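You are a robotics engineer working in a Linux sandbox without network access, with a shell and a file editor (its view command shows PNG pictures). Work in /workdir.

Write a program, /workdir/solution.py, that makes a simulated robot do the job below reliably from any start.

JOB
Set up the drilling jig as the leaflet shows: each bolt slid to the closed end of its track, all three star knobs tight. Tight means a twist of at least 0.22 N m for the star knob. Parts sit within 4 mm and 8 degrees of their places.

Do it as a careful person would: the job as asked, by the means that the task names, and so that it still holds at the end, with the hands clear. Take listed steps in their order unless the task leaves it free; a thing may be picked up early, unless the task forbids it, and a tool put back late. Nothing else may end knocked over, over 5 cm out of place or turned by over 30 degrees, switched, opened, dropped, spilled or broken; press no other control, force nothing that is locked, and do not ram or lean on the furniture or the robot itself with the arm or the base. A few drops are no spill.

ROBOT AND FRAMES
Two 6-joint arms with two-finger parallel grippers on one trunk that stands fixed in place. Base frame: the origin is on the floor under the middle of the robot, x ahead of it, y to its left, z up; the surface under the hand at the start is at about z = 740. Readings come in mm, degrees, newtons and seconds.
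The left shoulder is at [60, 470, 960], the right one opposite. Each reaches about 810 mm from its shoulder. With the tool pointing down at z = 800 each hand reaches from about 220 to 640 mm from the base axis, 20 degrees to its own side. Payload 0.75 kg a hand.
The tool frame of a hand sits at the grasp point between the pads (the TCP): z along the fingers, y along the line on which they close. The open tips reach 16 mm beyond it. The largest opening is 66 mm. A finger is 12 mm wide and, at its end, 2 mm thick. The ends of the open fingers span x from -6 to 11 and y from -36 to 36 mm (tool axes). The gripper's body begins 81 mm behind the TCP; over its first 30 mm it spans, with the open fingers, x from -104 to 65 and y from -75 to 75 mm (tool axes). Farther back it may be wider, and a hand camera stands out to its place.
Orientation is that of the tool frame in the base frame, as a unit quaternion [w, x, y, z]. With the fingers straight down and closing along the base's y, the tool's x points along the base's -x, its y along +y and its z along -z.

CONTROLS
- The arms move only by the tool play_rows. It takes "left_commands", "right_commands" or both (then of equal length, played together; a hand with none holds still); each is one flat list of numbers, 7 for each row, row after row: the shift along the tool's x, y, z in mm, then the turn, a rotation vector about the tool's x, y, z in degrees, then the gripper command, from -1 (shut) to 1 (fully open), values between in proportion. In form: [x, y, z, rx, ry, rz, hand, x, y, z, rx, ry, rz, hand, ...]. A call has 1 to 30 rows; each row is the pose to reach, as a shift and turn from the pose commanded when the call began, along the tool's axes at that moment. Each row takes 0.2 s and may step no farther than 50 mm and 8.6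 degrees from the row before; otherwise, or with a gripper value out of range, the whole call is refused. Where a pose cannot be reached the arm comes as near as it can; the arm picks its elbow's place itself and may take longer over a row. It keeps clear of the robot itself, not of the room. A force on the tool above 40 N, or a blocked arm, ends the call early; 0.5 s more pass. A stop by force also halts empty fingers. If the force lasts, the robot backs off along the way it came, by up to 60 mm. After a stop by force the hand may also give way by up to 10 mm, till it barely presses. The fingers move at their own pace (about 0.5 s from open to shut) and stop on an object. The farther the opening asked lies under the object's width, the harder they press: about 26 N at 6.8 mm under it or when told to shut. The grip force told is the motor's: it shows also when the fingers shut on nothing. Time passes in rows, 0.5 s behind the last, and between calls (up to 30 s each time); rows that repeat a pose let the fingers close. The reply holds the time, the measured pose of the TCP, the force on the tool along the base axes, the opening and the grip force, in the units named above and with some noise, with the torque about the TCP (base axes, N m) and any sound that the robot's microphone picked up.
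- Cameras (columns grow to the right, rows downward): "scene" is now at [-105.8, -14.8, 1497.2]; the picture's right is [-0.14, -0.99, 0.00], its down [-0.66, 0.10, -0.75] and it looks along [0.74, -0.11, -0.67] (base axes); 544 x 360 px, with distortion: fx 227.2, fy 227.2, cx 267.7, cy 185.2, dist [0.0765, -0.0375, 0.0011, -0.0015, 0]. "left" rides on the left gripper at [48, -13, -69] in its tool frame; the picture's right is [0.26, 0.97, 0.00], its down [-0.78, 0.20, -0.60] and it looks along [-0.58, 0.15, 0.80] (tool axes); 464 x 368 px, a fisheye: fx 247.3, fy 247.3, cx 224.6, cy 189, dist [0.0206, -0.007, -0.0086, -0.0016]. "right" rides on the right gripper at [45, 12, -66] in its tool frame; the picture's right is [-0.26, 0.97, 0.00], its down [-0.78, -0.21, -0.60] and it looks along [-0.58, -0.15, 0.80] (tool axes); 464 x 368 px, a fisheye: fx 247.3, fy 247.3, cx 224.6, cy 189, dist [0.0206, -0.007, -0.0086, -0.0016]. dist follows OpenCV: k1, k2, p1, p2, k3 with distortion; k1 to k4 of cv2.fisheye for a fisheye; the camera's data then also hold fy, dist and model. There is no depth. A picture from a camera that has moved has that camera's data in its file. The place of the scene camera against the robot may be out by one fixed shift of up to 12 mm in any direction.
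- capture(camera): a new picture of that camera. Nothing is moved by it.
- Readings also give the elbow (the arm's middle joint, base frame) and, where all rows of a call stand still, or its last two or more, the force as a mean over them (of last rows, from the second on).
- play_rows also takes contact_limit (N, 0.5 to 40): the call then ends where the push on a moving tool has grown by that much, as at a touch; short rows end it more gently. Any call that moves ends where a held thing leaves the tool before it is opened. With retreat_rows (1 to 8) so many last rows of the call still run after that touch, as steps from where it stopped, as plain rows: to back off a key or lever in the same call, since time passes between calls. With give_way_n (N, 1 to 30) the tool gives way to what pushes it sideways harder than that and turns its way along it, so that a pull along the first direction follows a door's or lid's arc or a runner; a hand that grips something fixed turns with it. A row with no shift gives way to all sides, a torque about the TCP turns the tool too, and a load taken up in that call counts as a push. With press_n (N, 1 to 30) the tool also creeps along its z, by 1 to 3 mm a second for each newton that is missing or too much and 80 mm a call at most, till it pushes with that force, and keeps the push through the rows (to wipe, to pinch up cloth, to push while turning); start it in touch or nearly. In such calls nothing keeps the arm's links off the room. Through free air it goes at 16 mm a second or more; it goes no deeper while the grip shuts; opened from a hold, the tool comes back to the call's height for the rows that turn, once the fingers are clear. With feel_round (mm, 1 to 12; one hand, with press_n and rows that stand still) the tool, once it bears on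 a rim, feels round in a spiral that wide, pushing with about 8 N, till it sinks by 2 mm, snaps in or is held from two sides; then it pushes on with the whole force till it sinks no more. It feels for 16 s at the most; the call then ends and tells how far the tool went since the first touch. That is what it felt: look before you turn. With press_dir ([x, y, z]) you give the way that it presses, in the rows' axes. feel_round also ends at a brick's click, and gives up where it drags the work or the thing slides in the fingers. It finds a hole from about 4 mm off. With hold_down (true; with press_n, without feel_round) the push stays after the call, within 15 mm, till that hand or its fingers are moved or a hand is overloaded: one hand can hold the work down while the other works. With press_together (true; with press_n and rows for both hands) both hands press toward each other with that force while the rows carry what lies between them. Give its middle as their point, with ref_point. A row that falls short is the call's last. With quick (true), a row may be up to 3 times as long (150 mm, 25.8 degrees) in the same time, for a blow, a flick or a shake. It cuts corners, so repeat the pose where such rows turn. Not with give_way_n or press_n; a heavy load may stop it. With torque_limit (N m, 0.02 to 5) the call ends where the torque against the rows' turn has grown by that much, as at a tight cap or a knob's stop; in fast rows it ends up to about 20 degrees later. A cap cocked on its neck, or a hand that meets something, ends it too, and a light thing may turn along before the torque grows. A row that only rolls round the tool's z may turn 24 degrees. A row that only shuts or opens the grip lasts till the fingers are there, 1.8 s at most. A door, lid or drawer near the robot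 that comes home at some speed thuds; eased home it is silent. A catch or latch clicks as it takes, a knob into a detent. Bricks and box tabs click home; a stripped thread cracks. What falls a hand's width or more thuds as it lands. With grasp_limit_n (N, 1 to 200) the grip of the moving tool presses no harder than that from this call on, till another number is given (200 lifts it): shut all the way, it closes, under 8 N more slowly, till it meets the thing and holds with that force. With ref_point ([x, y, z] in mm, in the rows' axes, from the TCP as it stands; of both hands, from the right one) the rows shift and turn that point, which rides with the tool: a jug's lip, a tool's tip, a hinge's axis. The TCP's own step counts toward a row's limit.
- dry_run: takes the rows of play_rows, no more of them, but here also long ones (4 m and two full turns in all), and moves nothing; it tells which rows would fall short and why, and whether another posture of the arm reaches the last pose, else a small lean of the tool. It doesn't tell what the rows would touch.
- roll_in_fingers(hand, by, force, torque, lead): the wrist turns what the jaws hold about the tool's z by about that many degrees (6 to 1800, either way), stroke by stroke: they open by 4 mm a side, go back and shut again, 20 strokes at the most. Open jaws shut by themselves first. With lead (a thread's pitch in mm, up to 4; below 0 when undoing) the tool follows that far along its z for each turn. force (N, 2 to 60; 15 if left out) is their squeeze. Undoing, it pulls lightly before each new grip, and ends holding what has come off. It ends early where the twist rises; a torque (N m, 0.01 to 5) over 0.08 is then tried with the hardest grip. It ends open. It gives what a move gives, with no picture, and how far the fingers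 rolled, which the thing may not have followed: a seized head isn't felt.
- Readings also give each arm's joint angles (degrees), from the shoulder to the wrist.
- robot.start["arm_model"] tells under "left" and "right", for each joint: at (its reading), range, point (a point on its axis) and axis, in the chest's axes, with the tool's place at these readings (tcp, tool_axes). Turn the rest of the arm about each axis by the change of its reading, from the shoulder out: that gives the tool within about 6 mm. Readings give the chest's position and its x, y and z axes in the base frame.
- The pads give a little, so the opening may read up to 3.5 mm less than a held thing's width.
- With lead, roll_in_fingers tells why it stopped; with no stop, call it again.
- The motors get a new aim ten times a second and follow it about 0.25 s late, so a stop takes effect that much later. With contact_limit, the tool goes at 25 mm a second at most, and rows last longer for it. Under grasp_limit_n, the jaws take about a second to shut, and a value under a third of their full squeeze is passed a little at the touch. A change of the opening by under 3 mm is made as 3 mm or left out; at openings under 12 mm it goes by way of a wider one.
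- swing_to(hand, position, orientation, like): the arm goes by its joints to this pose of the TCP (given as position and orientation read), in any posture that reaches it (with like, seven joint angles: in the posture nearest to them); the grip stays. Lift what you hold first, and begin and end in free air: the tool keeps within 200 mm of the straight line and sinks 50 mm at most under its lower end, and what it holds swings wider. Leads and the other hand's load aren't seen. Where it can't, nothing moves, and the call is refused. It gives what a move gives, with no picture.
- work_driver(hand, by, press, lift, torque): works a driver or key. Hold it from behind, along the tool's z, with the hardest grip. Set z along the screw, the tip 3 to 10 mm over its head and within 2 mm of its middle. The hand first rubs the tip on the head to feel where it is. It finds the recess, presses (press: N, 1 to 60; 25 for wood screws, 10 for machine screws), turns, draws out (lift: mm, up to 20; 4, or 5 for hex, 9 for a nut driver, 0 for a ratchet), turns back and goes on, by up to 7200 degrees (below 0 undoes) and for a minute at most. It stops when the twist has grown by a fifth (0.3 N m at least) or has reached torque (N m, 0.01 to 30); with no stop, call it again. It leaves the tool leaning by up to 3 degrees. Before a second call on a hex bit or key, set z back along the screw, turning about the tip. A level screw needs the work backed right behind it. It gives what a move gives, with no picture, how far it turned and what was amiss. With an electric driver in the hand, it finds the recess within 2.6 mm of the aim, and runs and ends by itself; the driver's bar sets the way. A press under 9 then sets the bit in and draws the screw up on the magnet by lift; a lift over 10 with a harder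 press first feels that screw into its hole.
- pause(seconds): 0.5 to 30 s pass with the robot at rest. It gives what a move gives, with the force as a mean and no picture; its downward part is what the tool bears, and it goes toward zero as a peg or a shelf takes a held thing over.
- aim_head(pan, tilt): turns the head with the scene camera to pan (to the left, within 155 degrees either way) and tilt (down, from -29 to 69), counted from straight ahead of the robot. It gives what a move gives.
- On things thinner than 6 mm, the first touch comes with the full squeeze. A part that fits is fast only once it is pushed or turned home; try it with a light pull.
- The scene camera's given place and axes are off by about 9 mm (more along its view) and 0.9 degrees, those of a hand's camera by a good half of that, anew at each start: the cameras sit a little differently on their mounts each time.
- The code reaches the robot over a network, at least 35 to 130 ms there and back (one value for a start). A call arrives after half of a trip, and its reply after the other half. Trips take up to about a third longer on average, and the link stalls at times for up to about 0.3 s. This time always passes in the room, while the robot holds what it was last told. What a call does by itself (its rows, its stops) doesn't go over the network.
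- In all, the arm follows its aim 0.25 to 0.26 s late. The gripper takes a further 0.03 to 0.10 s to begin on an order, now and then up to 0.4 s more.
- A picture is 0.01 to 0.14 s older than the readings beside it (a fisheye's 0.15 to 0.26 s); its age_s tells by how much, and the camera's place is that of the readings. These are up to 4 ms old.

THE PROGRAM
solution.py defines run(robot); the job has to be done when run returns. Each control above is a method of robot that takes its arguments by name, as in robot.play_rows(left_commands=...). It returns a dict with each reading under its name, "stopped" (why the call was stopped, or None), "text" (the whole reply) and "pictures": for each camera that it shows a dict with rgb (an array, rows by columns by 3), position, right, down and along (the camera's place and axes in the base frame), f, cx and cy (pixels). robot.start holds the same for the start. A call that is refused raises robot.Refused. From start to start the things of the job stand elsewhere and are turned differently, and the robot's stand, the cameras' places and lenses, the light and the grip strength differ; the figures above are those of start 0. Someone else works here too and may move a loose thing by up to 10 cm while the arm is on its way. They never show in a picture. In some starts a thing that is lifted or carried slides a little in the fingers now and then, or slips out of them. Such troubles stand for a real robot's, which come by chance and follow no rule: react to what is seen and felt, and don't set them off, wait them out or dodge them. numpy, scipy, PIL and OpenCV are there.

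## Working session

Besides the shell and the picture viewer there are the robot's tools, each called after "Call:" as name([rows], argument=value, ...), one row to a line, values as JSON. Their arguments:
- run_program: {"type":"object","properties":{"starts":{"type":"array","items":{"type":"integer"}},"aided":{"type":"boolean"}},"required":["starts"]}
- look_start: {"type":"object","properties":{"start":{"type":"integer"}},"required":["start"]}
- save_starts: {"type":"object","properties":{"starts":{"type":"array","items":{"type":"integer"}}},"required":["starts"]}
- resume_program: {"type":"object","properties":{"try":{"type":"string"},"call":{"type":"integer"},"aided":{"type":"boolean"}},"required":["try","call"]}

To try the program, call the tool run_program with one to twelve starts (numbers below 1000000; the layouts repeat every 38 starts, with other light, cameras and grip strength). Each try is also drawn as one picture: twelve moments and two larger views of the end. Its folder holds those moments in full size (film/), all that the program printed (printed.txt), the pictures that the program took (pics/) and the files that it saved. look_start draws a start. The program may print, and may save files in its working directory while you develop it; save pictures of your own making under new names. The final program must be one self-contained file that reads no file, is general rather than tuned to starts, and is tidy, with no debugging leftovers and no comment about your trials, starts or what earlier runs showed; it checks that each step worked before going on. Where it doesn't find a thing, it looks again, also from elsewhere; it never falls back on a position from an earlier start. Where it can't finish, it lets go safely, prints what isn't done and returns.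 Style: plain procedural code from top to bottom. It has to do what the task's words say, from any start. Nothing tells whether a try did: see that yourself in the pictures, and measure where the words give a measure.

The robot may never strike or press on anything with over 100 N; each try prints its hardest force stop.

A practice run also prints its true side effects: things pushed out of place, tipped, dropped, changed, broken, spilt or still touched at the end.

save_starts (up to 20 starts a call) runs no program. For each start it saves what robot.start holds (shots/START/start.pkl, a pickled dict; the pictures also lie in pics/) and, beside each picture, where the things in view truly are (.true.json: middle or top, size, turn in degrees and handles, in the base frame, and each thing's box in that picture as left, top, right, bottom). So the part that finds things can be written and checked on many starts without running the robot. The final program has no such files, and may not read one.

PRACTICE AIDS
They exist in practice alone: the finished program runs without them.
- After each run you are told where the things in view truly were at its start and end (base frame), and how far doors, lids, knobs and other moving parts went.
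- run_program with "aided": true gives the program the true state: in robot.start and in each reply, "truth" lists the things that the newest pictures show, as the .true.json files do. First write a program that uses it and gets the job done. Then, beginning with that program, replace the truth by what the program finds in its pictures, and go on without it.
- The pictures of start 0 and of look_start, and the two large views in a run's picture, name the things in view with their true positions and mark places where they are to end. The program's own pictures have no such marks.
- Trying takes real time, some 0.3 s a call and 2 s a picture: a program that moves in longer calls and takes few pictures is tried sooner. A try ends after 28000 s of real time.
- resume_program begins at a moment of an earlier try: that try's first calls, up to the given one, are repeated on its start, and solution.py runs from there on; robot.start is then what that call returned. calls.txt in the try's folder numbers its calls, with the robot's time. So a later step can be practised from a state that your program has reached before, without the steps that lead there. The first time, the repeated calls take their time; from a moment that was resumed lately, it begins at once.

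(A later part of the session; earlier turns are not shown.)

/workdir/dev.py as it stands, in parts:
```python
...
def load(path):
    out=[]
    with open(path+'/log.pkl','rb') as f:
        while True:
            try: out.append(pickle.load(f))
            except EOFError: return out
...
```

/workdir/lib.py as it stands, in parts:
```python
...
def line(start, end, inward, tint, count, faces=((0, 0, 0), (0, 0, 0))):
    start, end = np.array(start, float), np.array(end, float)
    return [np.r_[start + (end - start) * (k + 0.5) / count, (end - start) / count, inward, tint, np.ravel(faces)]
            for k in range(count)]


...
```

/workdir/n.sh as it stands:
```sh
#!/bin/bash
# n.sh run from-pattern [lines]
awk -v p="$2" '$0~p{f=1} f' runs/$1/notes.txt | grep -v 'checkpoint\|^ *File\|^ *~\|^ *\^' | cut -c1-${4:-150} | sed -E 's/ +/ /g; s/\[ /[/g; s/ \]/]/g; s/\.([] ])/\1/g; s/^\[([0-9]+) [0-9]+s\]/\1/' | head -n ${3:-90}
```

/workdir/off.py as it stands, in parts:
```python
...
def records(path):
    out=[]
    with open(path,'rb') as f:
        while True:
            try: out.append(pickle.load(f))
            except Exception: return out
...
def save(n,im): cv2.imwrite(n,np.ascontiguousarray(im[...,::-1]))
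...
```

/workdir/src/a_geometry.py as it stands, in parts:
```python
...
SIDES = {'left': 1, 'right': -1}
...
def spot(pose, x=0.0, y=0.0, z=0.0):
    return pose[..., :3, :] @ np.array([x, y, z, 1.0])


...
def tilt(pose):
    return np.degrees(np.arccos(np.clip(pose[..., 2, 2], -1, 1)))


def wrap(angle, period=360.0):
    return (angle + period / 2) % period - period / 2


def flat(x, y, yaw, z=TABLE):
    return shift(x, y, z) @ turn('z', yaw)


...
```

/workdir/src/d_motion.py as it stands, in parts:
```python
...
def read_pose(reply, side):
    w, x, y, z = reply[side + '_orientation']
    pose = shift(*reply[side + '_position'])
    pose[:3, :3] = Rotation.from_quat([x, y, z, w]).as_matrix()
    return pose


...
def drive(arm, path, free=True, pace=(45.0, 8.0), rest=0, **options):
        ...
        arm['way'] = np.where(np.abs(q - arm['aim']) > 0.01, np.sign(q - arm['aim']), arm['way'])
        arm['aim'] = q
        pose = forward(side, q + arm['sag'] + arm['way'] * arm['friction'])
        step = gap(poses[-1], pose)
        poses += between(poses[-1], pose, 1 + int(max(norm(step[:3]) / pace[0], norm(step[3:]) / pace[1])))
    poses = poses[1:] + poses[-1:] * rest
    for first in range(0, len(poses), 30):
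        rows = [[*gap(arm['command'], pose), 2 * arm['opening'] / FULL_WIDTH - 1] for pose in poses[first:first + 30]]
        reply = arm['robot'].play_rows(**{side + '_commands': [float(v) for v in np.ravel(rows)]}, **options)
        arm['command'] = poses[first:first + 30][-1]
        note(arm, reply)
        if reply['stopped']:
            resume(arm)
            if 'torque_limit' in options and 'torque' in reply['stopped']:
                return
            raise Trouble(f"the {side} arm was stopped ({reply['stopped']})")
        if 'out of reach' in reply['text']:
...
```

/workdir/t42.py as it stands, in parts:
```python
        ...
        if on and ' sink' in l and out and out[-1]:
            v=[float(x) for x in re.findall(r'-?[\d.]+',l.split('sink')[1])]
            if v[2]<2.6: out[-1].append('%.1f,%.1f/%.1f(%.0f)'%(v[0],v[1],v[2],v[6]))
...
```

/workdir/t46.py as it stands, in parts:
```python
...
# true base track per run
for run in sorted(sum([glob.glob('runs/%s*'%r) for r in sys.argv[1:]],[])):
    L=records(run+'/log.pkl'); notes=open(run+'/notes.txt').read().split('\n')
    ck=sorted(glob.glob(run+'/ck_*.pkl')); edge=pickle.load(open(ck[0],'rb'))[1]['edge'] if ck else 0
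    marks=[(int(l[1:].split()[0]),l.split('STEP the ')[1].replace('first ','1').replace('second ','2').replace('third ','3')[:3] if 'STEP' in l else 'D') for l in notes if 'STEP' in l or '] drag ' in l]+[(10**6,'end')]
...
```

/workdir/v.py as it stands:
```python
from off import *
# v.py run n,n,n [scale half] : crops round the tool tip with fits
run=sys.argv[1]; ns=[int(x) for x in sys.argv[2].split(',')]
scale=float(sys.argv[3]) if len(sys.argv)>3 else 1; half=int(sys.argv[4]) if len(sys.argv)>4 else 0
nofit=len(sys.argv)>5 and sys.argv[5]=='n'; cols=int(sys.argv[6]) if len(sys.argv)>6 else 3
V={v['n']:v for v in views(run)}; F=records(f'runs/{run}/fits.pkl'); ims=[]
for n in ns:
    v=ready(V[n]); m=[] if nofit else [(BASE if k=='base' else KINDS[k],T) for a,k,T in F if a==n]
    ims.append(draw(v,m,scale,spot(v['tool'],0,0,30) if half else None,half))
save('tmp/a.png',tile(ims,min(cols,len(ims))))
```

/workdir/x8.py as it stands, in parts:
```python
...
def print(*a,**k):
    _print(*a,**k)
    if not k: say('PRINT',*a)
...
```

```bash
cd /workdir; sed -n 60,210p src/c_vision.py
```

```text
                        [24, 45, -42], [40, 130, -70], [-45, 130, -100]], float)
    dense = np.concatenate([np.linspace(a, b, 12) for a, b in zip(outline, np.roll(outline, -1, 0))])
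    for s in (-1, 1):
        uv = project(view, apply(inv(mount), (dense + [0, width / 2, 0]) * [1, s, 1]))
        cv2.fillPoly(view['free'], [np.round(uv).astype(np.int32)], 0)


def blocked(points, rays, length, solids):
    """Whether the rays from the points run through one of the solids within that length."""
    hit = np.zeros(len(points), bool)
    for planes in solids:
        rate = rays @ planes[:, :3].T
        reach = -(points @ planes[:, :3].T + planes[:, 3] + 0.25) / np.where(np.abs(rate) < 1e-9, 1e-9, rate)
        enter = np.where(rate <= -1e-9, reach, 0).max(1)
        hit |= np.maximum(enter, 0) < np.minimum(np.where(rate > -1e-9, reach, 1e9).min(1), length)
    return hit


def showing(view, model, pose, screens=()):
    """The edge points of a shape that a camera can see: place, direction across, tint and length."""
    eye = spot(inv(pose) @ view['eye'])
    facing = np.einsum('mfk,mk->mf', model['faces'], eye - model['at'])
    crease = (facing > 0).all(1)
    sharp = (model['faces'][:, 0] * model['faces'][:, 1]).sum(1) < 0.5
    keep = np.nonzero(~(facing < 0).all(1) & (~crease | sharp))[0]
    at, crease, plain = model['at'][keep], crease[keep], ~model['faces'][keep].any((1, 2))
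    far = norm(eye - at, axis=1)
    rays = (eye - at) / far[:, None]
    crease |= ~plain & blocked(at, -rays, 1e3, model['solids'])
    across = np.cross(model['along'][keep], rays)
    length = norm(across, axis=1) * view['f'] / far
    across = unit(across) * np.where((across * model['inward'][keep]).sum(1) < 0, -1, 1)[:, None]
    weight = np.minimum(length / 4, 1.5) * np.where(crease, model['creases'], 1)
    seen = (weight > 0) & ~blocked(at, rays, far, model['solids'] + [planes @ pose for planes in screens])
    return at[seen], across[seen], (model['tint'][keep] * ~crease[:, None])[seen], weight[seen]


def trace(view, uv, normals, tints, reach):
    """For each point, how far along its normal the likeliest edge lies, and how clear that edge is."""
    steps = span(np.ceil(2 * reach) / 2 + 0.5, 0.5)
    probes = uv[:, None] + steps[:, None] * normals[:, None]
    du, dv = (sample(slope, probes) for slope in view['slopes'])
    nu, nv = normals[:, 0, None, None], normals[:, 1, None, None]
    over, along, signed = du * nu + dv * nv, dv * nu - du * nv, tints.any(1)[:, None]
    rise = np.where(signed, (over * tints[:, None]).sum(2), norm(over, axis=2))
    skew = np.where(signed, np.abs((along * tints[:, None]).sum(2)), norm(along, axis=2))
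    strength = np.maximum(rise - 1.2 * skew, 0) * (sample(view['free'], probes) > 0.5)
    peak = (rise[:, 1:-1] >= rise[:, :-2]) & (rise[:, 1:-1] > rise[:, 2:])
    merit = peak * (strength / (strength + 0.06))[:, 1:-1] * np.exp(-(steps[1:-1] / reach) ** 2)
    row, k = np.arange(len(uv)), merit.argmax(1) + 1
    a, b, c = rise[row, k - 1], rise[row, k], rise[row, k + 1]
    offset = steps[k] + 0.5 * np.clip(0.5 * (a - c) / np.minimum(a - 2 * b + c, -1e-9), -0.5, 0.5)
    found = (strength[row, k] * (merit.max(1) > 0)) ** 2
    return offset, found / (found + 0.025 ** 2)


def refine(views, model, pose, spread, reaches=(8, 5, 3, 2, 2), expected=None, screens=()):
    """Fit a shape to the edges in some views.

    The pose is believed to lie within spread (mm and degrees along its own axes) of the expected one.
    The result holds the pose, the fit's information and the share of the edges that was found, on the
    whole, in the worst parts of the outline, and of the edges across its x and y.
    """
    expected = pose if expected is None else expected
    prior = np.diag(1 / np.square(spread)) if np.ndim(spread) == 1 else spread
    for reach in reaches:
        rows = [np.zeros((0, 10))]
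        for view in views:
            at, across, tints, weight = showing(view, model, pose, screens)
            camera = inv(view['eye']) @ pose
            uv = project(view, apply(camera, at))
            free = sample(view['free'], uv[None])[0] > 0.9 if len(at) else []
            if not np.any(free):
                continue
            at, across, tints, uv = at[free], across[free], tints[free], uv[free]
            weight = weight[free] * sample(view['legible'], uv[None])[0]
            rates = np.stack([project(view, apply(camera, at + 0.05 * e)) - uv for e in np.eye(3)], 1) / 0.05
            sight = unit(at - spot(inv(camera)))
            tangent = unit(np.einsum('mk,mku->mu', np.cross(across, sight), rates))
            normals = tangent[:, ::-1] * [1, -1]
            pull = np.einsum('mku,mu->mk', rates, normals)
            sign = np.sign((pull * across).sum(1))[:, None]
            offset, clear = trace(view, uv, normals * sign, tints, reach)
            bearing = np.arctan2(*(uv - uv.mean(0)).T)
            rows.append(np.c_[pull * sign, np.radians(np.cross(at, pull * sign)), offset, clear, weight, bearing])
        rows = np.concatenate(rows)
        slope, (offset, clear, weight, bearing) = rows[:, :6], rows[:, 6:].T
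        step, home = np.zeros(6), gap(pose, expected)
        for scale in np.geomspace(reach / 2, max(0.35, reach / 8), 6):
            trust = weight * clear / (1 + ((slope @ step - offset) / scale) ** 2) / max(scale, 0.5) ** 2 / 8
            information = slope.T @ (slope * trust[:, None])
            step = np.linalg.solve(information + prior, slope.T @ (trust * offset) + prior @ home)
        pose = pose @ nudge(step)
    found, order = weight * clear * np.exp(-(slope @ step - offset) ** 2), np.argsort(bearing)
    sector = (7.999 * np.cumsum(weight[order]) / (weight.sum() + 1e-9)).astype(int)
    shares = np.sort(np.bincount(sector, found[order], 8)) * 8 / (weight.sum() + 2)
    return {'pose': pose, 'match': shares.mean(), 'all round': shares[:3].mean(), 'information': information,
            'across': found @ slope[:, :2] ** 2 / (weight @ slope[:, :2] ** 2 + 4)}


def belief(pose, point, spread, frame=np.eye(4)):
    """How firmly a pose is believed, from the spread of one of its points and of its attitude along a frame's axes."""
    axes, lever = frame[:3, :3].T @ pose[:3, :3], np.radians(np.cross(np.eye(3), point)).T
    rates = np.block([[axes, axes @ lever], [np.zeros((3, 3)), axes]]) / np.array(spread, float)[:, None]
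    return rates.T @ rates


def sweep(views, model, poses, shifts, width, count, screens=()):
    """Score each pose at each shift by the contrast across its edges; return the best few that differ."""
    scores = np.zeros((len(poses), len(shifts)))
    for score, pose in zip(scores, poses):
        seen = np.zeros(len(shifts))
        total = 0.0
        for view in views:
            at, across, tints, weight = showing(view, model, pose, screens)
            if not len(at):
                continue
            chosen = np.searchsorted(np.cumsum(weight), (np.arange(48) + 0.5) / 48 * weight.sum())
            at, across, tints = at[chosen], across[chosen], tints[chosen].astype(np.float32)
            camera = inv(view['eye'])
            probes = apply(camera @ pose, np.r_[at + width * across, at - width * across]).astype(np.float32)
            uv = project(view, probes + (shifts @ camera[:3, :3].T).astype(np.float32)[:, None])
            tone, free = sample(view['tone'], uv), sample(view['free'], uv)
            step, free = tone[:, :48] - tone[:, 48:], free[:, :48] * free[:, 48:]
            rise = np.where(tints.any(1), np.einsum('smk,mk->sm', step, tints),
                            np.sqrt(np.einsum('smk,smk->sm', step, step)) - 0.04)
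            score += (free * rise / (np.abs(rise) + 0.12)).sum(1)
            seen += free.sum(1)
            total += 48
        score /= np.maximum(seen, 0.5 * total + 1)
    best, origins = [], np.array([pose[:3, 3] for pose in poses])[:, None] + shifts
    turns = np.array([pose[:3, :3].ravel() for pose in poses])
    for _ in range(count):
        p, s = np.unravel_index(scores.argmax(), scores.shape)
        best.append((scores[p, s], shift(*shifts[s]) @ poses[p]))
        alike = norm(turns - turns[p], axis=1) < 0.6
        scores[alike[:, None] & (norm(origins - origins[p, s], axis=2) < 3 * width)] = -1
    return best


def merit(fit):
    """How good a fit is; one that has slid along its long edges counts less."""
    return 0.75 * fit['match'] + 0.25 * fit['across'].min()


def search(views, model, poses, shifts, width, spread, count=4, reaches=(10, 6, 4, 3, 2, 2), screens=()):
    """The best fit of a shape that starts from one of many coarse guesses."""
    return max((refine(views, model, pose, spread, reaches, screens=screens)
                for _, pose in sweep(views, model, poses, shifts, width, count, screens)), key=merit)
```

```bash
cd /workdir; cat > t47.py <<'E'
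from off import *
# truth of parts in the fence/base frame at views
run=sys.argv[1]; a,b=int(sys.argv[2]),int(sys.argv[3]); last=None
for n,name,k,r in records(f'runs/{run}/log.pkl'):
    if name=='capture' and a<=n<=b:
        T=r['truth']; B=[t for t in T if t['name']=='jig base']; F=[t for t in T if t['name']=='jig fence']
        if not B or not F: continue
        B,F=B[0],F[0]; Bp=flat(*B['centre'][:2],B['yaw']); Fp=flat(*F['centre'][:2],F['yaw'])
        s='base %s %d t%d fence %s %d'%(B['centre'][:2],B['yaw'],B['tilt'],spot(inv(Bp),*F['centre'])[:2],wrap(F['yaw']-B['yaw']))
        if len(sys.argv)>4: s+=' '+' '.join('%s%s'%(t['name'][-4:],spot(inv(Fp),*t['centre'])[:2]) for t in T if t['name'] in('star knob','track bolt') and abs(spot(inv(Fp),*t['centre'])[0]+39)<12 and abs(spot(inv(Fp),*t['centre'])[1]+25)<12)
        if s!=last: print(n,s)
        last=s
E
python t47.py 037_start17 300 553; python t47.py 037_start23 660 910 y | tail -12
```

```text
303 base [428.0, 91.0] -167 t0 fence [-0.1 48.3] 0
316 base [443.0, 106.0] 156 t0 fence [-1.  46.6] 2
330 base [446.0, 101.0] 156 t0 fence [ 0.3 46.1] 1
345 base [436.0, 104.0] 153 t1 fence [-0.3 44.7] 2
358 base [420.0, 107.0] 148 t1 fence [-0.6 44.4] 3
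371 base [431.0, 84.0] 139 t1 fence [ 0.1 42.5] 3
384 base [421.0, 80.0] 142 t1 fence [ 0.2 42. ] 4
407 base [413.0, 87.0] 140 t1 fence [ 0.1 41.9] 4
420 base [414.0, 82.0] 140 t1 fence [ 0.8 41.1] 4
434 base [415.0, 83.0] 140 t1 fence [ 0.9 42.5] 4
468 base [411.0, 81.0] 139 t1 fence [ 0.8 41.8] 4
476 base [409.0, 80.0] 138 t1 fence [ 1.5 41.7] 4
485 base [407.0, 80.0] 137 t1 fence [ 0.7 41.7] 5
493 base [405.0, 79.0] 136 t1 fence [ 0.7 42.4] 5
502 base [403.0, 78.0] 136 t1 fence [ 1.4 41.7] 4
511 base [401.0, 77.0] 135 t1 fence [ 1.4 42.4] 4
520 base [399.0, 76.0] 134 t1 fence [ 2.1 42.5] 4
532 base [398.0, 76.0] 134 t1 fence [ 1.4 41.7] 4
540 base [396.0, 75.0] 133 t1 fence [ 1.3 42.5] 4
552 base [397.0, 75.0] 133 t1 fence [ 1.3 42.5] 4
700 base [414.0, -50.0] 90 t1 fence [ 1. 46.] 2 bolt[-39.9 -24.6]
771 base [414.0, -50.0] 90 t1 fence [ 1. 46.] 2 bolt[-39.9 -25.6]
807 base [414.0, -50.0] 90 t1 fence [ 1. 46.] 2 bolt[-40.9 -25.6]
842 base [414.0, -50.0] 90 t1 fence [ 1. 46.] 2 bolt[-40.9 -25.6] knob[-42.9 -25.5]
846 base [414.0, -50.0] 90 t1 fence [ 1. 46.] 2 bolt[-40.9 -25.6] knob[-42.7 -20.5]
852 base [414.0, -50.0] 90 t1 fence [ 1. 46.] 2 bolt[-40.9 -25.6] knob[-43.9 -25.5]
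873 base [414.0, -50.0] 90 t1 fence [ 1. 46.] 2 bolt[-39.9 -25.6] knob[-44.  -27.5]
882 base [414.0, -50.0] 90 t1 fence [ 1. 46.] 2 bolt[-40.9 -25.6] knob[-42.  -26.6]
887 base [414.0, -50.0] 90 t1 fence [ 1. 46.] 2 bolt[-39.9 -25.6] knob[-39.9 -24.6]
894 base [409.0, -54.0] 88 t1 fence [-0.6 45. ] 2 bolt[-39. -25.] knob[-39. -24.]
902 base [404.0, -59.0] 87 t1 fence [ 0.6 45.1] 2 bolt[-39.6 -24.7] knob[-39.6 -24.7]
909 base [401.0, -64.0] 86 t1 fence [ 0.9 45.2] 2 bolt[-40.1 -25.4] knob[-40.1 -25.4]
```

```bash
cd /workdir; cat > t48.py <<'E'
from off import *
# every drag: start, target, result (by vision), tool path
import re
for run in sorted(sum([glob.glob('runs/%s*'%r) for r in sys.argv[1:]],[])):
    L={n:(name,k,r) for n,name,k,r in records(run+'/log.pkl')}; N=open(run+'/notes.txt').read().split('\n')
    edge=pickle.load(open(sorted(glob.glob(run+'/ck_*.pkl'))[0],'rb'))[1]['edge']
    for i,l in enumerate(N):
        if '] drag ' in l:
            v=[float(x) for x in re.findall(r'-?[\d.]+',l)]; n=int(v[0]); a=np.array([v[2],v[3],v[5]]); b=np.array([v[6],v[7],v[9]])
            e=next(m for m in N[i+1:] if 'dragged' in m or 'PRINT' in m or '] drag ' in m)
            if '] drag ' in e: continue
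            n2=int(e[1:].split()[0]); res='TROUBLE'
            if 'dragged' in e: w=[float(x) for x in re.findall(r'-?[\d.]+',e)]; res=np.array([w[2],w[3],w[5]])-b; res[2]=wrap(res[2]); res=np.round(res).astype(int)
            info=''
            for m in range(n+1,n2+1):
                name,k,r=L[m]
                for s in SIDES:
                    if s+'_commands' in k and k[s+'_commands'][-1]==-1:
                        P=read_pose(r,s)
                        if len(k[s+'_commands'])==7: p0=spot(inv(flat(*a))@P); z0=P[2,3]; info='%s at %d,%d lean %d w %.0f'%(s[0],p0[0],p0[1],180-tilt(P),r[s+'_width'])
                        else: info+=' ->w %.0f dz %.0f'%(r[s+'_width'],P[2,3]-z0)
            d=b-a; d[2]=wrap(d[2])
            print(run[7:].replace('start',''),n,'from %d,%d,%d'%(a[0]-edge,a[1],a[2]),'by',np.round(d).astype(int),'miss',res,info)
E
python t48.py 037 035
```

```text
5_12 55 from 179,-72,-27 by [-65   0 -40] miss [ 3 -5  2] r at 18,-84 lean 4 w 32 ->w 33 dz 1 ->w 33 dz 1
5_12 474 from 125,-71,-62 by [-10 -20 -20] miss [20 25 10] l at -135,-79 lean 0 w 46 ->w 47 dz 1
5_13 54 from 233,25,88 by [-119  -20    0] miss [36  7  9] l at 126,-70 lean 22 w 46 ->w 47 dz 0
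5_13 69 from 150,12,97 by [-50   0 -10] miss [13  7  5] l at 28,-80 lean 16 w 33 ->w 33 dz -0
5_13 123 from 113,19,93 by [-28 -20   0] miss [18 14  2] l at 131,-76 lean 4 w 46 ->w 46 dz 0
5_14 52 from 169,13,88 by [-85 -40   0] miss [23 11  3] l at 128,-75 lean 9 w 46 ->w 46 dz -0
5_15 68 from 195,194,172 by [-80 -80  20] miss [10 10  2] l at 20,-83 lean 0 w 32 ->w 32 dz 1 ->w 32 dz 1
5_15 279 from 127,133,-167 by [-28 -20   0] miss [11  9  1] l at -127,-53 lean 0 w 46 ->w 46 dz 1
5_15 605 from 110,120,-167 by [95 40  0] miss TROUBLE l at 126,-69 lean 14 w 0
7_16 52 from 218,26,-54 by [-118  -20  -30] miss [18 12  3] l at 16,-84 lean 28 w 32 ->w 32 dz 0 ->w 32 dz 1
7_16 68 from 118,18,-81 by [-18 -20 -10] miss [12 18  7] l at 20,-83 lean 0 w 32 ->w 34 dz -0
7_16 173 from 112,17,-84 by [-27 -20   0] miss [ 4 -2 -1] r at 134,-78 lean 2 w 46 ->w 46 dz 0
7_17 50 from 186,48,-177 by [-56  40  10] miss [7 0 1] l at 23,-88 lean 1 w 32 ->w 32 dz -0
7_17 303 from 136,87,-166 by [-22 -20 -60] miss [39 36 24] l at 130,-23 lean 9 w 45 ->w 52 dz 1 ->w 52 dz 2
7_17 316 from 153,102,157 by [-39 -40 -20] miss [41 35 19] l at 135,-44 lean 10 w 45 ->w 50 dz -0
7_17 330 from 156,97,156 by [-41 -20 -20] miss [32 24 18] l at 136,-39 lean 1 w 45 ->w 50 dz -0
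7_17 345 from 147,101,154 by [-47 -20 -20] miss [32 23 16] l at 136,-38 lean 2 w 45 ->w 48 dz 1
7_17 358 from 132,104,150 by [-17 -40 -20] miss [25 15  8] l at 134,-81 lean 1 w 45 ->w 47 dz -0
7_17 371 from 139,79,138 by [-25 -20   0] miss [21 18  7] l at 136,-53 lean 1 w 45 ->w 45 dz -0
7_17 394 from 135,78,145 by [-21   0 -10] miss [7 5 4] l at 138,-21 lean 9 w 45 ->w 46 dz 1
7_17 407 from 122,82,139 by [ -7 -20   0] miss [ 8 16  0] l at 137,-76 lean 0 w 45 ->w 45 dz 0
7_18 50 from 189,52,34 by [-104  -20   40] miss [5 7 0] l at 131,7 lean 18 w 46 ->w 46 dz 1 ->w 46 dz 1
7_19 53 from 216,9,98 by [-116    0  -10] miss [23 -5 -6] r at -138,-73 lean 27 w 45 ->w 46 dz 1
7_19 194 from 122,3,81 by [-38  40   0] miss [6 1 1] l at 123,53 lean 11 w 45 ->w 45 dz 1
7_20 54 from 227,38,4 by [-143  -20   10] miss [ 8 -2 -2] r at -127,-8 lean 12 w 46 ->w 46 dz -1 ->w 46 dz -1
7_20 70 from 93,16,12 by [-8  0  0] miss [ 7 -1 -1] r at 23,-79 lean 2 w 32 ->w 32 dz 0
7_20 196 from 92,16,11 by [-22   0   0] miss [14  3  2] l at 130,51 lean 6 w 46 ->w 46 dz 0
7_20 569 from 75,27,8 by [12 50  0] miss [ 1 -8 -1] r at -120,-83 lean 11 w 46 ->w 46 dz 1
7_21 55 from 213,3,4 by [-129  -20   20] miss [ 9 -5 -1] r at -133,-4 lean 17 w 45 ->w 45 dz 0 ->w 45 dz 0
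7_21 182 from 93,-21,22 by [ -9 100  50] miss [-4  1 -2] l at 130,42 lean 8 w 45 ->w 46 dz 7 ->w 46 dz 3
7_22 54 from 213,57,-167 by [-38  20  50] miss [-9  2 -4] l at -130,-81 lean 10 w 46 ->w 46 dz 0 ->w 46 dz 0
7_23 53 from 179,-42,-175 by [-64 -40 -10] miss [4 2 0] r at 121,39 lean 10 w 45 ->w 45 dz 0
7_23 98 from 118,-79,175 by [-49  20  40] miss [ -4 -12  -6] r at 127,-67 lean 11 w 45 ->w 46 dz -2 ->w 46 dz -2
7_23 186 from 67,-71,-150 by [ 32  20 -50] miss TROUBLE r at 120,-82 lean 19 w 45 ->w 47 dz 7 ->w 0 dz 12
7_23 200 from 99,-39,168 by [-29   0 -60] miss TROUBLE l at 121,37 lean 8 w 45 ->w 55 dz 2 ->w 57 dz 3
7_23 219 from 41,-31,139 by [ 28 -20 -40] miss [12 11  4] l at 79,-86 lean 9 w 46
7_23 469 from 48,-49,98 by [67  0  0] miss [-41  -4  -7] l at 131,-32 lean 1 w 46 ->w 47 dz 1
7_24 52 from 202,24,-109 by [-88  20   0] miss [11  8  0] l at 14,-85 lean 1 w 32 ->w 32 dz -0
7_24 474 from 150,81,-99 by [-36 -60   0] miss [0 5 1] r at 127,-52 lean 1 w 46 ->w 46 dz 1
7_25 67 from 213,-42,159 by [-113  -20  -60] miss [-2 -1  1] r at -119,25 lean 30 w 45 ->w 46 dz 2 ->w 46 dz 3
7_26 50 from 170,-47,-93 by [-55 -20  20] miss [ 5 -4 -2] r at 21,-87 lean 3 w 32 ->w 32 dz 0
7_26 643 from 127,-67,-74 by [-28 -20   0] miss [ 8  2 -1] r at 128,-79 lean 3 w 45 ->w 45 dz 0
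7_27 52 from 211,72,-74 by [-96   0 -40] miss [10 10  4] l at 19,-83 lean 8 w 32 ->w 33 dz 0 ->w 33 dz 1
7_27 408 from 118,91,-111 by [ -3 -20   0] miss [ 8 12  2] l at -124,-31 lean 2 w 45 ->w 45 dz -0
7_27 419 from 123,83,-108 by [ -8 -20   0] miss [-2  5  1] r at 118,-37 lean 1 w 45 ->w 45 dz 1
```

```bash
cd /workdir; cat > t49.py <<'E'
from off import *
rows=[]
for run in sorted(glob.glob('runs/03[2357]_start*')):
    ck=sorted(glob.glob(run+'/ck_*.pkl'))
    if not ck: continue
    edge=pickle.load(open(ck[0],'rb'))[1]['edge']; seen=set()
    for n,name,k,r in records(run+'/log.pkl'):
        for t in (r.get('truth') or []) if name=='capture' else []:
            if t['name']=='jig base' and t['centre'][2]>700: seen.add((t['centre'][0]-edge,t['yaw'],t['tilt']))
    rows+=seen
rows=np.array(rows)
from PIL import Image,ImageDraw
im=Image.new('RGB',(1120,420),'white'); d=ImageDraw.Draw(im)
for x in range(40,200,20): d.line([0,420-(x-30)*2.5,1120,420-(x-30)*2.5],fill='#ddd'); d.text((0,420-(x-30)*2.5),str(x),fill='black')
for y in range(-180,181,45): d.text((30+(y+180)*3,405),str(y),fill='black')
for y in range(-180,181):
    v=135*abs(np.cos(np.radians(y)))+85*abs(np.sin(np.radians(y))); d.point((30+(y+180)*3,420-(v-30)*2.5),fill='black')
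for x,y,t in rows: d.ellipse([28+(y+180)*3,418-(x-30)*2.5,32+(y+180)*3,422-(x-30)*2.5],fill='green' if t==0 else 'red')
im.save('tmp/a.png')
E
python t49.py
```

```text
(no output)
```

View /workdir/tmp/a.png

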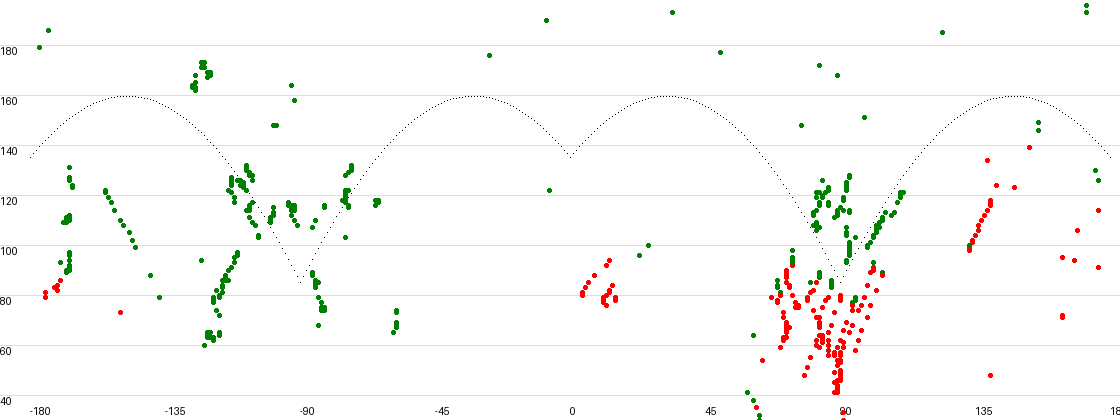

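```bash
cd /workdir; grep "true\|STEP\|PRINT" runs/037_start26/notes.txt | sed -E 's/ +/ /g; s/\[ /[/g; s/true insert[^;]*;/true/' | cut -c1-200 | sed -n 13,30p;  ./n.sh 037_start26 'STEP the third knob' 135 | grep -v "sink\|load\|loose\|twist" | cut -c1-100 | awk '{printf "%s | ", $0} /stroke|PRINT/{print ""}' | cut -c1-900
```

```text
[486 763s] STEP the third bolt
[569 887s] true fence [1 48 42] 0 0; bolt [-99 68 39] -7 0; bolt [101 66 39] -6 0; bolt [-39 23 70] 89 0; knob [-99 68 62] 53 0; knob [101 66 62] 146 0;
[569 887s] STEP the stop
[643 1008s] true fence [1 48 42] 0 0; stop [-40 13 52] -1 0; bolt [-99 68 39] -6 0; bolt [101 66 39] -6 0; bolt [-39 21 70] 90 0; knob [-99 68 62] 53 0; knob [101 66 62] 146 0;
[658 1034s] STEP the third knob
[746 1193s] PRINT Trouble: the third knob is not seen under the hand
[752 1214s] STEP the third knob
[758 1229s] PRINT Trouble: the third knob is not seen under the hand
[764 1249s] STEP the third knob
[770 1264s] PRINT Trouble: the third knob is not seen under the hand
[776 1284s] STEP the third knob
[791 1317s] PRINT Trouble: the third knob is not seen under the hand
[797 1337s] STEP the third knob
[802 1350s] PRINT Trouble: the third knob is not on its bolt
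[851 1434s] STEP the third knob
[851 1434s] PRINT Trouble: no knob can be brought to its place
[901 1526s] STEP the third knob
[901 1526s] PRINT Trouble: no knob can be brought to its place
658 STEP the third knob | 658 take knob left cost 16.09 grip 42 lean 47.13 to (array([451.3, 267.4, 766.7]), 90) | 666 took True w 17.9 | 671 take knob left cost 8.98 grip 18 lean 55.0 to (array([345., -40., 766]), 0) | 679 took True w 38.1 | 684 take knob right cost 0.03 grip 0 lean 0.0 to None | 692 took True w 35.6 | 695 base [-3.1 0.7 -0.5 0.1 0.1 0.1] 0.74 [7.7 6.3] | 695 fence [0.1 -0.1 0 0 -0 0] 0.6 | 695 stop [-0.6 -0.7 -0.1 0.1 -0 -0.5] 0.29 | 699 base [0.3 -0.1 -0.5 0.1 0.1 0] 0.75 [7.8 6.2] | 699 fence [0.2 0 0 0 -0 0.1] 0.61 | 699 stop [1.8 -0.8 -0 0.1 0 0.2] 0.21 | 699 hover 0 0 0 [-0.8 -0.1 3.3 0.2 0.5 -0.1] | 708 base [0.4 -0 -1.1 0.1 0.1 -0] 0.74 [7.9 5.6] | 708 fence [0.2 -0.1 -0 0 -0 0.1] 0.57 | 708 stop [1.1 -0.5 0 0 0 0] 0.1 | 708 leads [-5.8] [-2.3 0.9 8.2 0.1 0.5 0.1] | 709 pressing [0.2 0.7 5.1 0.5 0.1 0.1] -0.83 127.53 | 713 base [2.3 2.1 -0.9 -0.3 -0.4 2.3] 0.63 
721 base [-0.7 1.6 -0.9 0 -0.3 0.1] 0.66 [6.6 6.1] | 721 fence [0.5 0.1 0 0.1 -0.1 0] 0.68 | 721 stop [-0 -1 0.1 0 -0 -0.6] 0.19 | 721 knob [1 -2.3 0.4 0.3 -0.1 44.3] 0.58 [1 -2.3] | 724 hold [0.7 0.9 1 1.1 -0.5 -0.1] to go 1.06 idle 0.1 | 726 stroke 140.6 0.0 35.6 | 
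729 base [1.1 -1.2 -0.6 -0.3 -0.4 -0.1] 0.71 [7.2 6.4] | 729 fence [0.5 0.1 0 0.1 -0.1 0.1] 0.66 | 729 stop [-0 -1.2 0.2 0.1 -0 -0.4] 0.16 | 729 knob [1.7 0.1 -0 0.6 -0.1 44.8] 0.59 [1.7 0.1] | 732 hold [-0.1 0.5 2.3 0.9 -0.7 -0.1] to go 1.67 idle 0.12 | 734 stroke 140.83 -0.05 35.6 | 
737 base [-1.4 -0.3 -1 -0.1 -0.2 -1.7] 0.68 [6.9 6.1] | 737 fence [0.5 0 0 0.1 -0.1 0.1] 0.66 | 737 stop [-0 -0.3 0 0 -0 -0.1] 0.01 | 737 knob [2.1 2.2 -0.1 0.7 0 44.9] 0.59 [2.1 2.2] | 741 hold [0.3 0.1 3.1 0 0 -0.1] to go 2.1 idle 0.08 | 743 stroke 140.45 -0.01 35.6 | 
746 base [2.2 0.2 -0.7 -0.4 -0.3 2.3] 0.68 [6.5 6.2] | 746 fence [0.6 0.1 0 0.1 -0.1 0.1] 0.62 | 746 stop [-0 -1.2 0.2 0 -0 -0.9] 0.21 | 746 knob [2 0.4 3.6 0.1 0.4 45.2] 0.15 [2 0.4] | 746 PRINT Trouble: the third knob is not seen under the hand | 
752 base [-0 -1.8 0.9 0 -0.1 -3.1] 0.65 [7.6 6.1] | 752 fence [0.5 0 -0 0 -0 -0] 0.55 | 752 stop [-0 -0.6 -0.1 -0 0 -0.4] 0.12 | 752 STEP the third knob | 754 base [0.2 0.2 0.1 0 -0.2 -0] 0.63 [7.1 6.2] | 754 fence [0.3 0.2 0.1 0.1 -0 0.1] 0.56 | 754 stop [0.2 -0.5 -0 -0 0 -0.3] 0.09 | 754 knob [0.5 3.9 3.5 -0.1 0.1 50.8] 0.45 [0.5 3.9] | 758 base [-2.8 2.4 -1 -0 -0.2 2.1] 0.69 [6.5 6.4] | 758 fence [0.6 0 0 0.1 -0.2 0.1] 0.67 | 758 stop [-0 -0.8 0.1 0 -0 -0.7] 0.08 | 758 knob [0.4 -0.2 0 -0.1 0 20.7] 0.14 [0.4 -0.2] | 758 PRINT Trouble: the third knob is not seen under the hand | 
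764 base [2.4 -2.6 0.8 0.1 -0.1 -2.1] 0.63 [7.3 5.9] | 764 fence [0.5 0 -0 0 -0 -0] 0.56 | 764 stop [-0.1 -0.5 -0.1 -0.1 0 -0.4] 0.12 | 764 STEP the third knob | 766 base [0.2 0.2 0.3 -0 -0.3 -0] 0.63 [6.9 6.1] | 766 fence [0.4 0.2 0.1 0.1 -0 0.1] 0.55 | 766 stop [0.1 -0.4 -0 -0 0 -0.2] 0.08 | 766 knob [0.7 4.1 3.2 -0.1 0 50.7] 0.46 [0.7 4.1] | 770 base [-1.9 2.6 -1.2 -0.1 -0.1 2.8] 0.67 [6.1 6.3] | 770 fence [0.6 0.1 0.1 0.1 -0.1 0.1] 0.67 | 770 stop [0 -0 0 0 -0 -0] 0.0 | 770 knob [0.1 -0.3 -0.4 -0.1 -0.1 20.5] 0.12 [0.1 -0.3] | 770 PRINT Trouble: the third knob is not seen under the hand | 
776 base [1.6 -2.7 1 0 -0.2 -2.8] 0.63 [7.5 5.8] | 776 fence [0.6 0.1 -0 0 -0 -0] 0.55 | 776 stop [-0.1 -0.5 -0.1 -0 0 -0.5] 0.11 | 776 STEP the third knob | 778 base [0.3 0.1 0.2 -0 -0.3 -0] 0.63 [7 6.1] | 778 fence [0.3 0.2 0.2 0.1 -0 0.1] 0.55 | 778 stop [0.3 -0.4 -0 -0 0 -0.3] 0.09 | 778 knob [0.9 3.7 2.9 -0.2 0.2 48.1] 0.41 [0.9 3.7] | 782 base [-2.9 1.1 -1.1 -0 -0.2 0.4] 0.69 [6.7 6.3] | 782 fence [0.4 0 0 0.1 -0.1 0.1] 0.66 | 782 stop [0 0.1 -0 -0 0 0] 0.02 | 782 knob [3.2 5 -0.8 0.5 0.2 45.7] 0.56 [3.2 5] | 786 hold [-0.6 -0.3 -4.9 0.2 0.9 0] to go 3.12 idle 0.08 | 788 stroke 140.58 0.07 35.6 | 
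791 base [1.5 1.9 -1.3 -0.1 0 2.8] 0.64 [6.2 5.8] | 791 fence [0.5 -0 0 0 -0 0.2] 0.59 | 791 stop [0 -0.8 0.2 0 -0 -0.4] 0.05 | 791 knob [6.9 -0.4 -0.3 0 0 3.1] 0.12 [6.9 -0.4] | 791 PRINT Trouble: the third knob is not seen under the hand | 
797 base [0.8 -3.4 0.9 0.1 -0.2 -3.2] 0.65 [7.6 6] | 797 fence [0.5 0 -0 0 -0 -0] 0.56 | 797 stop [-0.1 -0.3 -0.1 -0 0 -0.3] 0.11 | 797 STEP the third knob | 799 base [0.2 0.5 0.1 -0 -0.3 0] 0.62 [7 6] | 799 fence [0.3 0.3 0.1 0.1 -0 0.1] 0.54 | 799 stop [0.3 -0.4 -0 -0 0 -0.2] 0.09 | 799 knob [-0.9 0.7 3.5 -0.1 -0 13.5] 0.13 [-0.9 0.7] | 802 base [-1.1 -2.2 -0 -0.4 -0.2 0.2] 0.68 [8 6.2] | 802 fence [0.5 0 0.2 0.1 -0.1 0] 0.6 | 802 stop [-0.4 -0.3 -0 -0 -0 -0.2] 0.08 | 802 knob [5.3 -0.6 0 -0 -0.1 54.9] 0.13 [5.3 -0.6] | 802 PRINT Trouble: the third knob is not on its bolt | 
804 base [-0.1 0.4 0.8 -0 -0.2 -0.1] 0.7 [8.3 6.5] | 804 fence [0.3 0 -0 0 -0.1 0.1] 0.55 | 804 stop [-0.1 -0.4 -0.1 0 0 -0.3] 0.1 | 812 parts fe 0.77 kn 0.80 kn 0.67 bo 0.60 bo 0.47 bo 0.58 st 0.86 in 0.61 | 826 parts fe 0.77 kn 0.80 kn 0.67 bo 0.60 bo 0.47 bo 0.58 st 0.86 in 0.61 | 838 parts fe 0.77 kn 0.80 kn 0.67 bo 0.60 bo 0.47 bo 0.58 st 0.86 in 0.61 | 851 parts fe 0.77 kn 0.80 kn 0.67 bo 0.60 bo 0.47 bo 0.58 st 0.86 in 0.61 | 851 STEP the third knob | 851 PRINT Trouble: no knob can be brought to its place | 
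854 base [0.2 -0 0.4 -0 -0.2 -0] 0.7 [8.4 6.5] | 854 fence [0.4 0 -0 -0 -0.1 0.1] 0.54 | 854 stop [-0.1 -0.4 -0.1 0 0 -0.3] 0.09 | 862 parts fe 0.77 kn 0.80 kn 0.67 bo 0.60 bo 0.47 bo 0.58 st 0.86 in 0.61 | 876 parts fe 0.77 kn 0.80 kn 0.67 bo 0.60 bo 0.47 bo 0.58 st 0.86 in 0.61 | 888 parts fe 0.77 kn 0.80 kn 0.67 bo 0.60 bo 0.47 bo 0.58 st 0.86 in 0.61 | 901 parts fe 0.77 kn 0.80 kn 0.67 bo 0.60 bo 0.47 bo 0.58 st 0.86 in 0.61 | 
```

```bash
cd /workdir; python v.py 037_start26 695,708,713,746,754,799 2.2 95 y 3; python - <<'E'
from off import *
for n,name,k,r in records('runs/037_start26/log.pkl'):
    if name=='capture' and n in (643,658,695,699,708,713,721,746,802):
        T=r['truth']; F=[t for t in T if t['name']=='jig fence'][0]; Fp=flat(*F['centre'][:2],F['yaw'])
        print(n,*['%s%s %d t%d'%(t['name'][-4:],spot(inv(Fp),*t['centre']),wrap(t['yaw']-F['yaw']),t['tilt']) for t in T if t['name'] in('star knob','track bolt','fence stop') and abs(spot(inv(Fp),*t['centre'])[0]+39)<30 and abs(spot(inv(Fp),*t['centre'])[1]+25)<40])
E
grep -n "def stop_shape" -A14 src/b_models.py
```

```text
643 stop[-41. -34.  52.] -1 t0 bolt[-39.7 -26.1  70. ] 90 t0
658 stop[-40.8 -32.5  52. ] -1 t0 bolt[-40.  -25.5  70. ] 90 t0
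695 stop[-24.3 -32.8  52. ] -1 t0 bolt[-24.4 -25.5  70. ] 89 t0 knob[-38.7 -24.8 132. ] 120 t0
699 stop[-24.3 -32.8  52. ] -1 t0 bolt[-24.4 -25.5  70. ] 89 t0 knob[-41.2 -26.2 112. ] 119 t1
708 stop[-24.3 -32.8  52. ] -1 t0 bolt[-24.4 -25.5  70. ] 89 t0 knob[-42.6 -23.8 103. ] 120 t1
713 stop[-24.3 -32.8  52. ] -1 t0 bolt[-24.4 -25.5  70. ] 89 t0 knob[-40.7 -28.4  94. ] 81 t0
721 stop[-24.3 -32.8  52. ] -1 t0 bolt[-24.4 -25.5  70. ] 89 t0 knob[-40.2 -26.5  94. ] 164 t0
746 stop[-24.3 -32.8  52. ] -1 t0 bolt[-24.4 -25.5  70. ] 89 t0 knob[-37.2 -19.   94. ] -15 t0
802 stop[-24.3 -32.8  52. ] -5 t0 bolt[-24.4 -25.5  70. ] 90 t0 knob[-37.1 -14.9  94. ] 44 t0
146:def stop_shape():
147-    """The stop, from the middle of its hole's lower end; its leg hangs down on the -y side."""
148-    profile = np.array([[16, 0], [16, STOP_PLATE], [-29.3, STOP_PLATE], [-29.3, -30], [-15.4, -30], [-15.4, 0]])
149-    frame = turn('z', 90) @ turn('x', 90)
150-    rows = prism(profile, -18, 18, RED, 2.5)
151-    for z in (0, STOP_PLATE):
152-        rows += [np.r_[np.reshape(row[:9], (3, 3)).dot(frame[:3, :3]).ravel(), row[9:]] for row in ring(circle(4.6, 16), z, DARK)]
153-    return shape(rows, [box(-29.3, 16, 0, STOP_PLATE, -18, 18), box(-29.3, -15.4, -30, STOP_PLATE, -18, 18)], 0.3, frame)
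154-
155-
156-def insert_shape():
157-    body = box(-25, 25, -25, 25, 0, INSERT_THICK)
158-    return shape(convex(body, ANY, 2.5), [body], 0.6)
159-
160-
```

View /workdir/tmp/a.png

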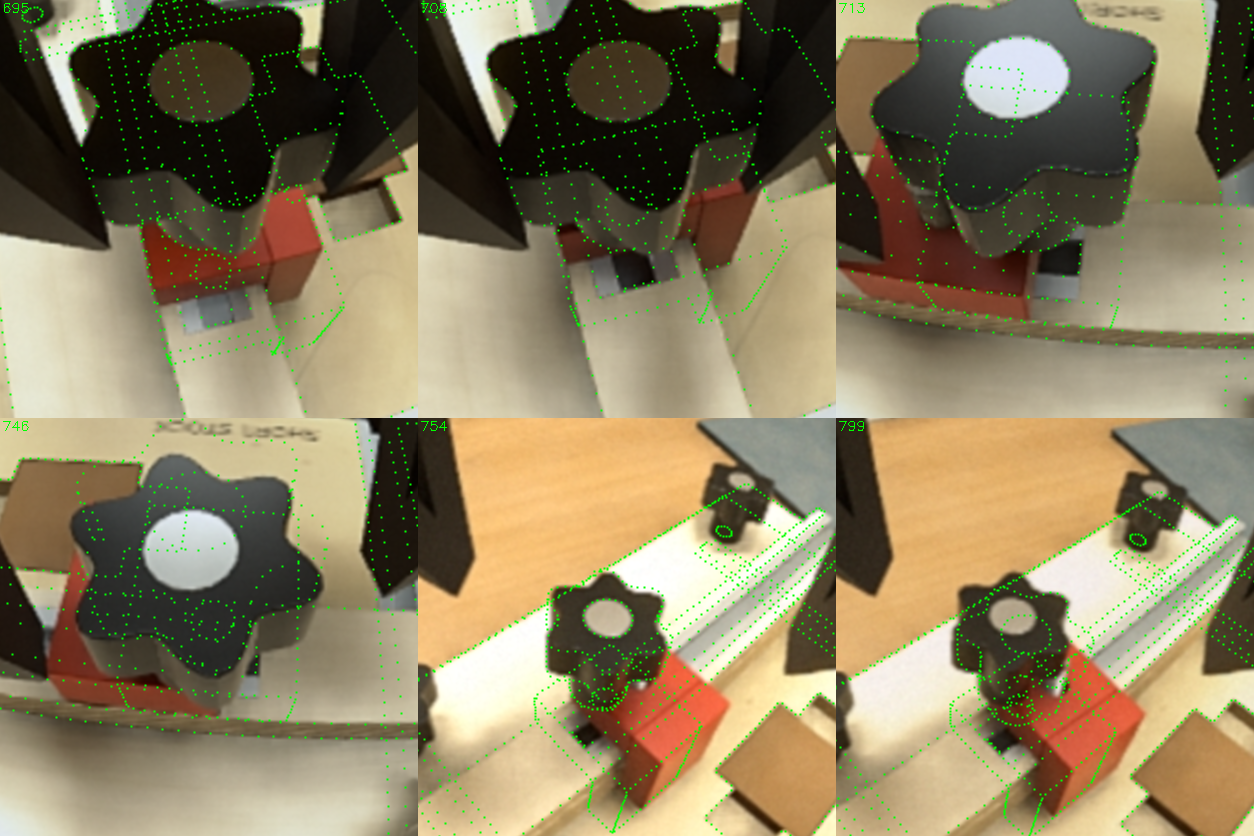

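```bash
cd /workdir; cat t25.py; sed -n 1,75p src/f_survey.py
```

```text
from off import *
for r in sorted(glob.glob('tmp/cell*.pkl'))[int(sys.argv[1])::2]:
    cell=pickle.load(open(r,'rb')); steps=steps_of_leaflet(); t0=time.time(); o=''
    print(r[-6:-4],'edge',cell['edge'],spot(cell['base'])[:2],'%.0f'%heading(cell['base']))
    for i,s in enumerate(steps):
        for attempt in range(3):
            if i and work_cost(cell,[s],cell['base'])<3: break
            B,c,st=better_place(cell,steps[i:])
            if st<c+1+attempt: break
            move_base(cell,B); o+=' >[%d %d %d]'%(*spot(B)[:2],heading(B))
        B=cell['base']; seq=''
        m=min((plan(cell,s,p) for p in cell['parts'] if p['kind']==s['kind'] and p['state']=='loose'),key=lambda m:m['cost']); p=m['part']; c=m['cost']
        for k in range(5):
            seq+=m['arm']['side'][0]
            if m['stage'] is None: break
            p['pose']=m['stage']; m=plan(cell,s,p)
        K=KINDS[s['kind']]; g=K['grips'][m['grip']]; T=B@s['way']@K['twins'][:,None]@g
        e=joints_for(m['arm'],T)[...,2].min(1).max()
        p['pose']=B@s['seat']; p['state']='fitted'; o+=' %s:%s %.0f/%.0f'%(s['kind'][:2],seq,180-tilt(g),e)
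    print('   ',o,'%.0fs'%(time.time()-t0),flush=True)
# ---------------------------------------------------------------- what lies where

CELL, MAP_ORIGIN, MAP_SIZE = 2.0, np.array([100.0, -760.0]), (420, 760)
COUNTS = {'insert': 1, 'bolt': 3, 'fence': 1, 'knob': 3, 'stop': 1}
GRAIN = {'insert': 4.0, 'bolt': 2.0, 'fence': 4.0, 'knob': 3.0, 'stop': 3.5}
CONVINCING = {'insert': 0.36, 'bolt': 0.2, 'fence': 0.36, 'knob': 0.32, 'stop': 0.4}


def cells(points):
    return np.clip(np.round((points[..., :2] - MAP_ORIGIN) / CELL), 0, np.subtract(MAP_SIZE, 1)).astype(np.int32)


def height_at(heights, points):
    index = cells(np.asarray(points))
    return heights[index[..., 0], index[..., 1]]


def footprint(points):
    layer = np.zeros(MAP_SIZE, np.uint8)
    return cv2.fillConvexPoly(layer, cv2.convexHull(np.ascontiguousarray(cells(points)[:, ::-1])), 1) > 0


def widen(heights, radius):
    return cv2.dilate(heights, cv2.getStructuringElement(cv2.MORPH_ELLIPSE, (2 * int(radius / CELL) + 1,) * 2))


def height_map(cell, parts, with_base=True):
    """The height of the table, the fixtures, the base and some parts, seen from above."""
    heights = np.full(MAP_SIZE, TABLE, np.float32)
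    if with_base:
        sunk = [(box(x - 6, x + 6, -100, TRACK_END, 0, 0), 0.5) for x in (-TRACK_X, TRACK_X)]
        sunk += [(box(-x, x, -y, y, 0, 0) + [*POCKET, 0], POCKET_DEPTH) for x, y in ((48, 19), (27, 27))]
        for outline, depth in [(BASE['bodies'][0], 0)] + sunk:
            heights[footprint(apply(cell['base'], outline))] = TABLE + BASE_TOP - depth
    things = [(FIXTURES[name], pose) for name, pose in cell['fixtures'].items()]
    for model, pose in things + [(KINDS[part['kind']], part['pose']) for part in parts]:
        for body in model['bodies']:
            points = apply(pose, body)
            heights = np.maximum(heights, footprint(points) * np.float32(points[:, 2].max()))
    return heights


def others(cell, part=None):
    """The parts that lie about or are fitted, except one."""
    return [other for other in cell['parts'] if other is not part and other['state'] != 'held']


def fitted(cell, kind):
    return next((part for part in cell['parts'] if part['kind'] == kind and part['state'] == 'fitted'), None)


def on_base(cell, part):
    x, y, z = spot(inv(cell['base']), *centre(part))
    return abs(x) < 150 and abs(y) < 100 and z > BASE_TOP


def screens_of(cell, but=None):
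    """The solids of all parts but one, in the room's frame."""
    return [planes @ inv(part['pose']) for part in cell['parts'] if part is not but
            for planes in KINDS[part['kind']]['solids']]


def clearness(view, points, margin=10):
    """How well a view shows some points: 0 where they are hidden or outside it."""
    free = cv2.erode(view['free'], np.ones((2 * margin + 1,) * 2, np.uint8), borderValue=0)
    uv = np.clip(pixels(view, points), -1, 1000)
    return sample(free, uv[:, None])[:, 0] * (200 / norm(points - spot(view['eye']), axis=1)) ** 4


def corner_strength(view):
    du, dv = view['slopes']
    weight = cv2.erode(view['free'], np.ones((5, 5), np.uint8)) / ((du * du + dv * dv).sum(2) + 0.04 ** 2)
    a, b, c = (cv2.GaussianBlur(x.sum(2) * weight, (0, 0), 6) for x in (du * du, du * dv, dv * dv))
    return (a + c) / 2 - np.hypot((a - c) / 2, b)
```

```bash
cd /workdir; python - <<'E'
import glob,re
for run in sorted(glob.glob('runs/03[57]_start*')):
    on=False; out=[]
    for l in open(run+'/notes.txt'):
        if 'STEP' in l: on='third knob' in l
        if on and '   stop' in l: out.append(l.split()[-1])
        if on and 'pressing' in l: out.append('|')
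        if on and ' knob [' in l and len(out)<12: out.append('(z%s)'%re.findall(r'-?[\d.]+',l.split('knob')[1])[2])
    print(run[5:],*out[:14])
E
```

```text
035_start12
035_start13 0.64 0.68 0.64 0.67 0.77 | 0.77 (z6.) 0.71 (z4.9) 0.53 (z4.) 0.5 0.54
035_start14 0.74 0.74 0.74 | 0.78 (z6.1) 0.76 (z5.2) 0.76 (z4.2) 0.69 (z3.) 0.77 0.7
035_start15 0.76 0.76 0.82 | 0.51 (z5.9) 0.78 (z5.1) 0.77 (z4.1) 0.62 (z2.8) 0.8 0.63
037_start16 0.69 0.69 0.7 | 0.54 (z5.9) 0.67 (z4.7) 0.73 (z3.6) 0.72 (z2.6) 0.65 0.64
037_start17
037_start18 0.64 0.64 0.63 | 0.67 (z4.9) 0.71 (z3.9) 0.63 (z2.8) 0.72 (z2.) 0.7 0.66
037_start19 0.53 0.56 0.58 0.66 0.65 | 0.7 (z5.1) 0.58 (z3.7) 0.67 (z2.8) 0.61 0.67
037_start20 0.7 0.64 0.71 | 0.71 (z5.1) 0.75 (z4.4) 0.77 (z3.1) 0.76 (z2.5) 0.78 0.78
037_start21 0.65 0.57 0.53 | 0.7 (z4.8) 0.67 (z3.7) 0.61 (z2.5) 0.62 (z1.8) 0.6 0.59
037_start22 0.66 0.59 0.59 | 0.75 (z5.9) 0.62 (z5.3) 0.74 (z4.1) 0.74 (z3.) 0.72 0.71
037_start23 0.1 0.52 0.63 0.49 0.75 | 0.43 (z6.) 0.65 (z4.9) 0.61 (z4.1) 0.68 0.49
037_start24 0.67 0.64 0.72 | 0.69 (z5.7) 0.78 (z4.9) 0.7 (z4.) 0.76 (z3.2) 0.73 0.73
037_start25 0.68 0.71 0.68 0.65 0.59 | 0.68 (z5.6) 0.51 (z4.6) 0.61 (z3.7) 0.43 0.64
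037_start26 0.29 0.21 0.1 | 0.21 (z0.6) 0.19 (z0.4) 0.16 (z-0.) 0.01 (z-0.1) 0.21 0.12
037_start27 0.6 0.65 0.7 | 0.76 (z5.9) 0.63 (z4.9) 0.72 (z3.9) 0.73 (z2.8) 0.74 0.6
```

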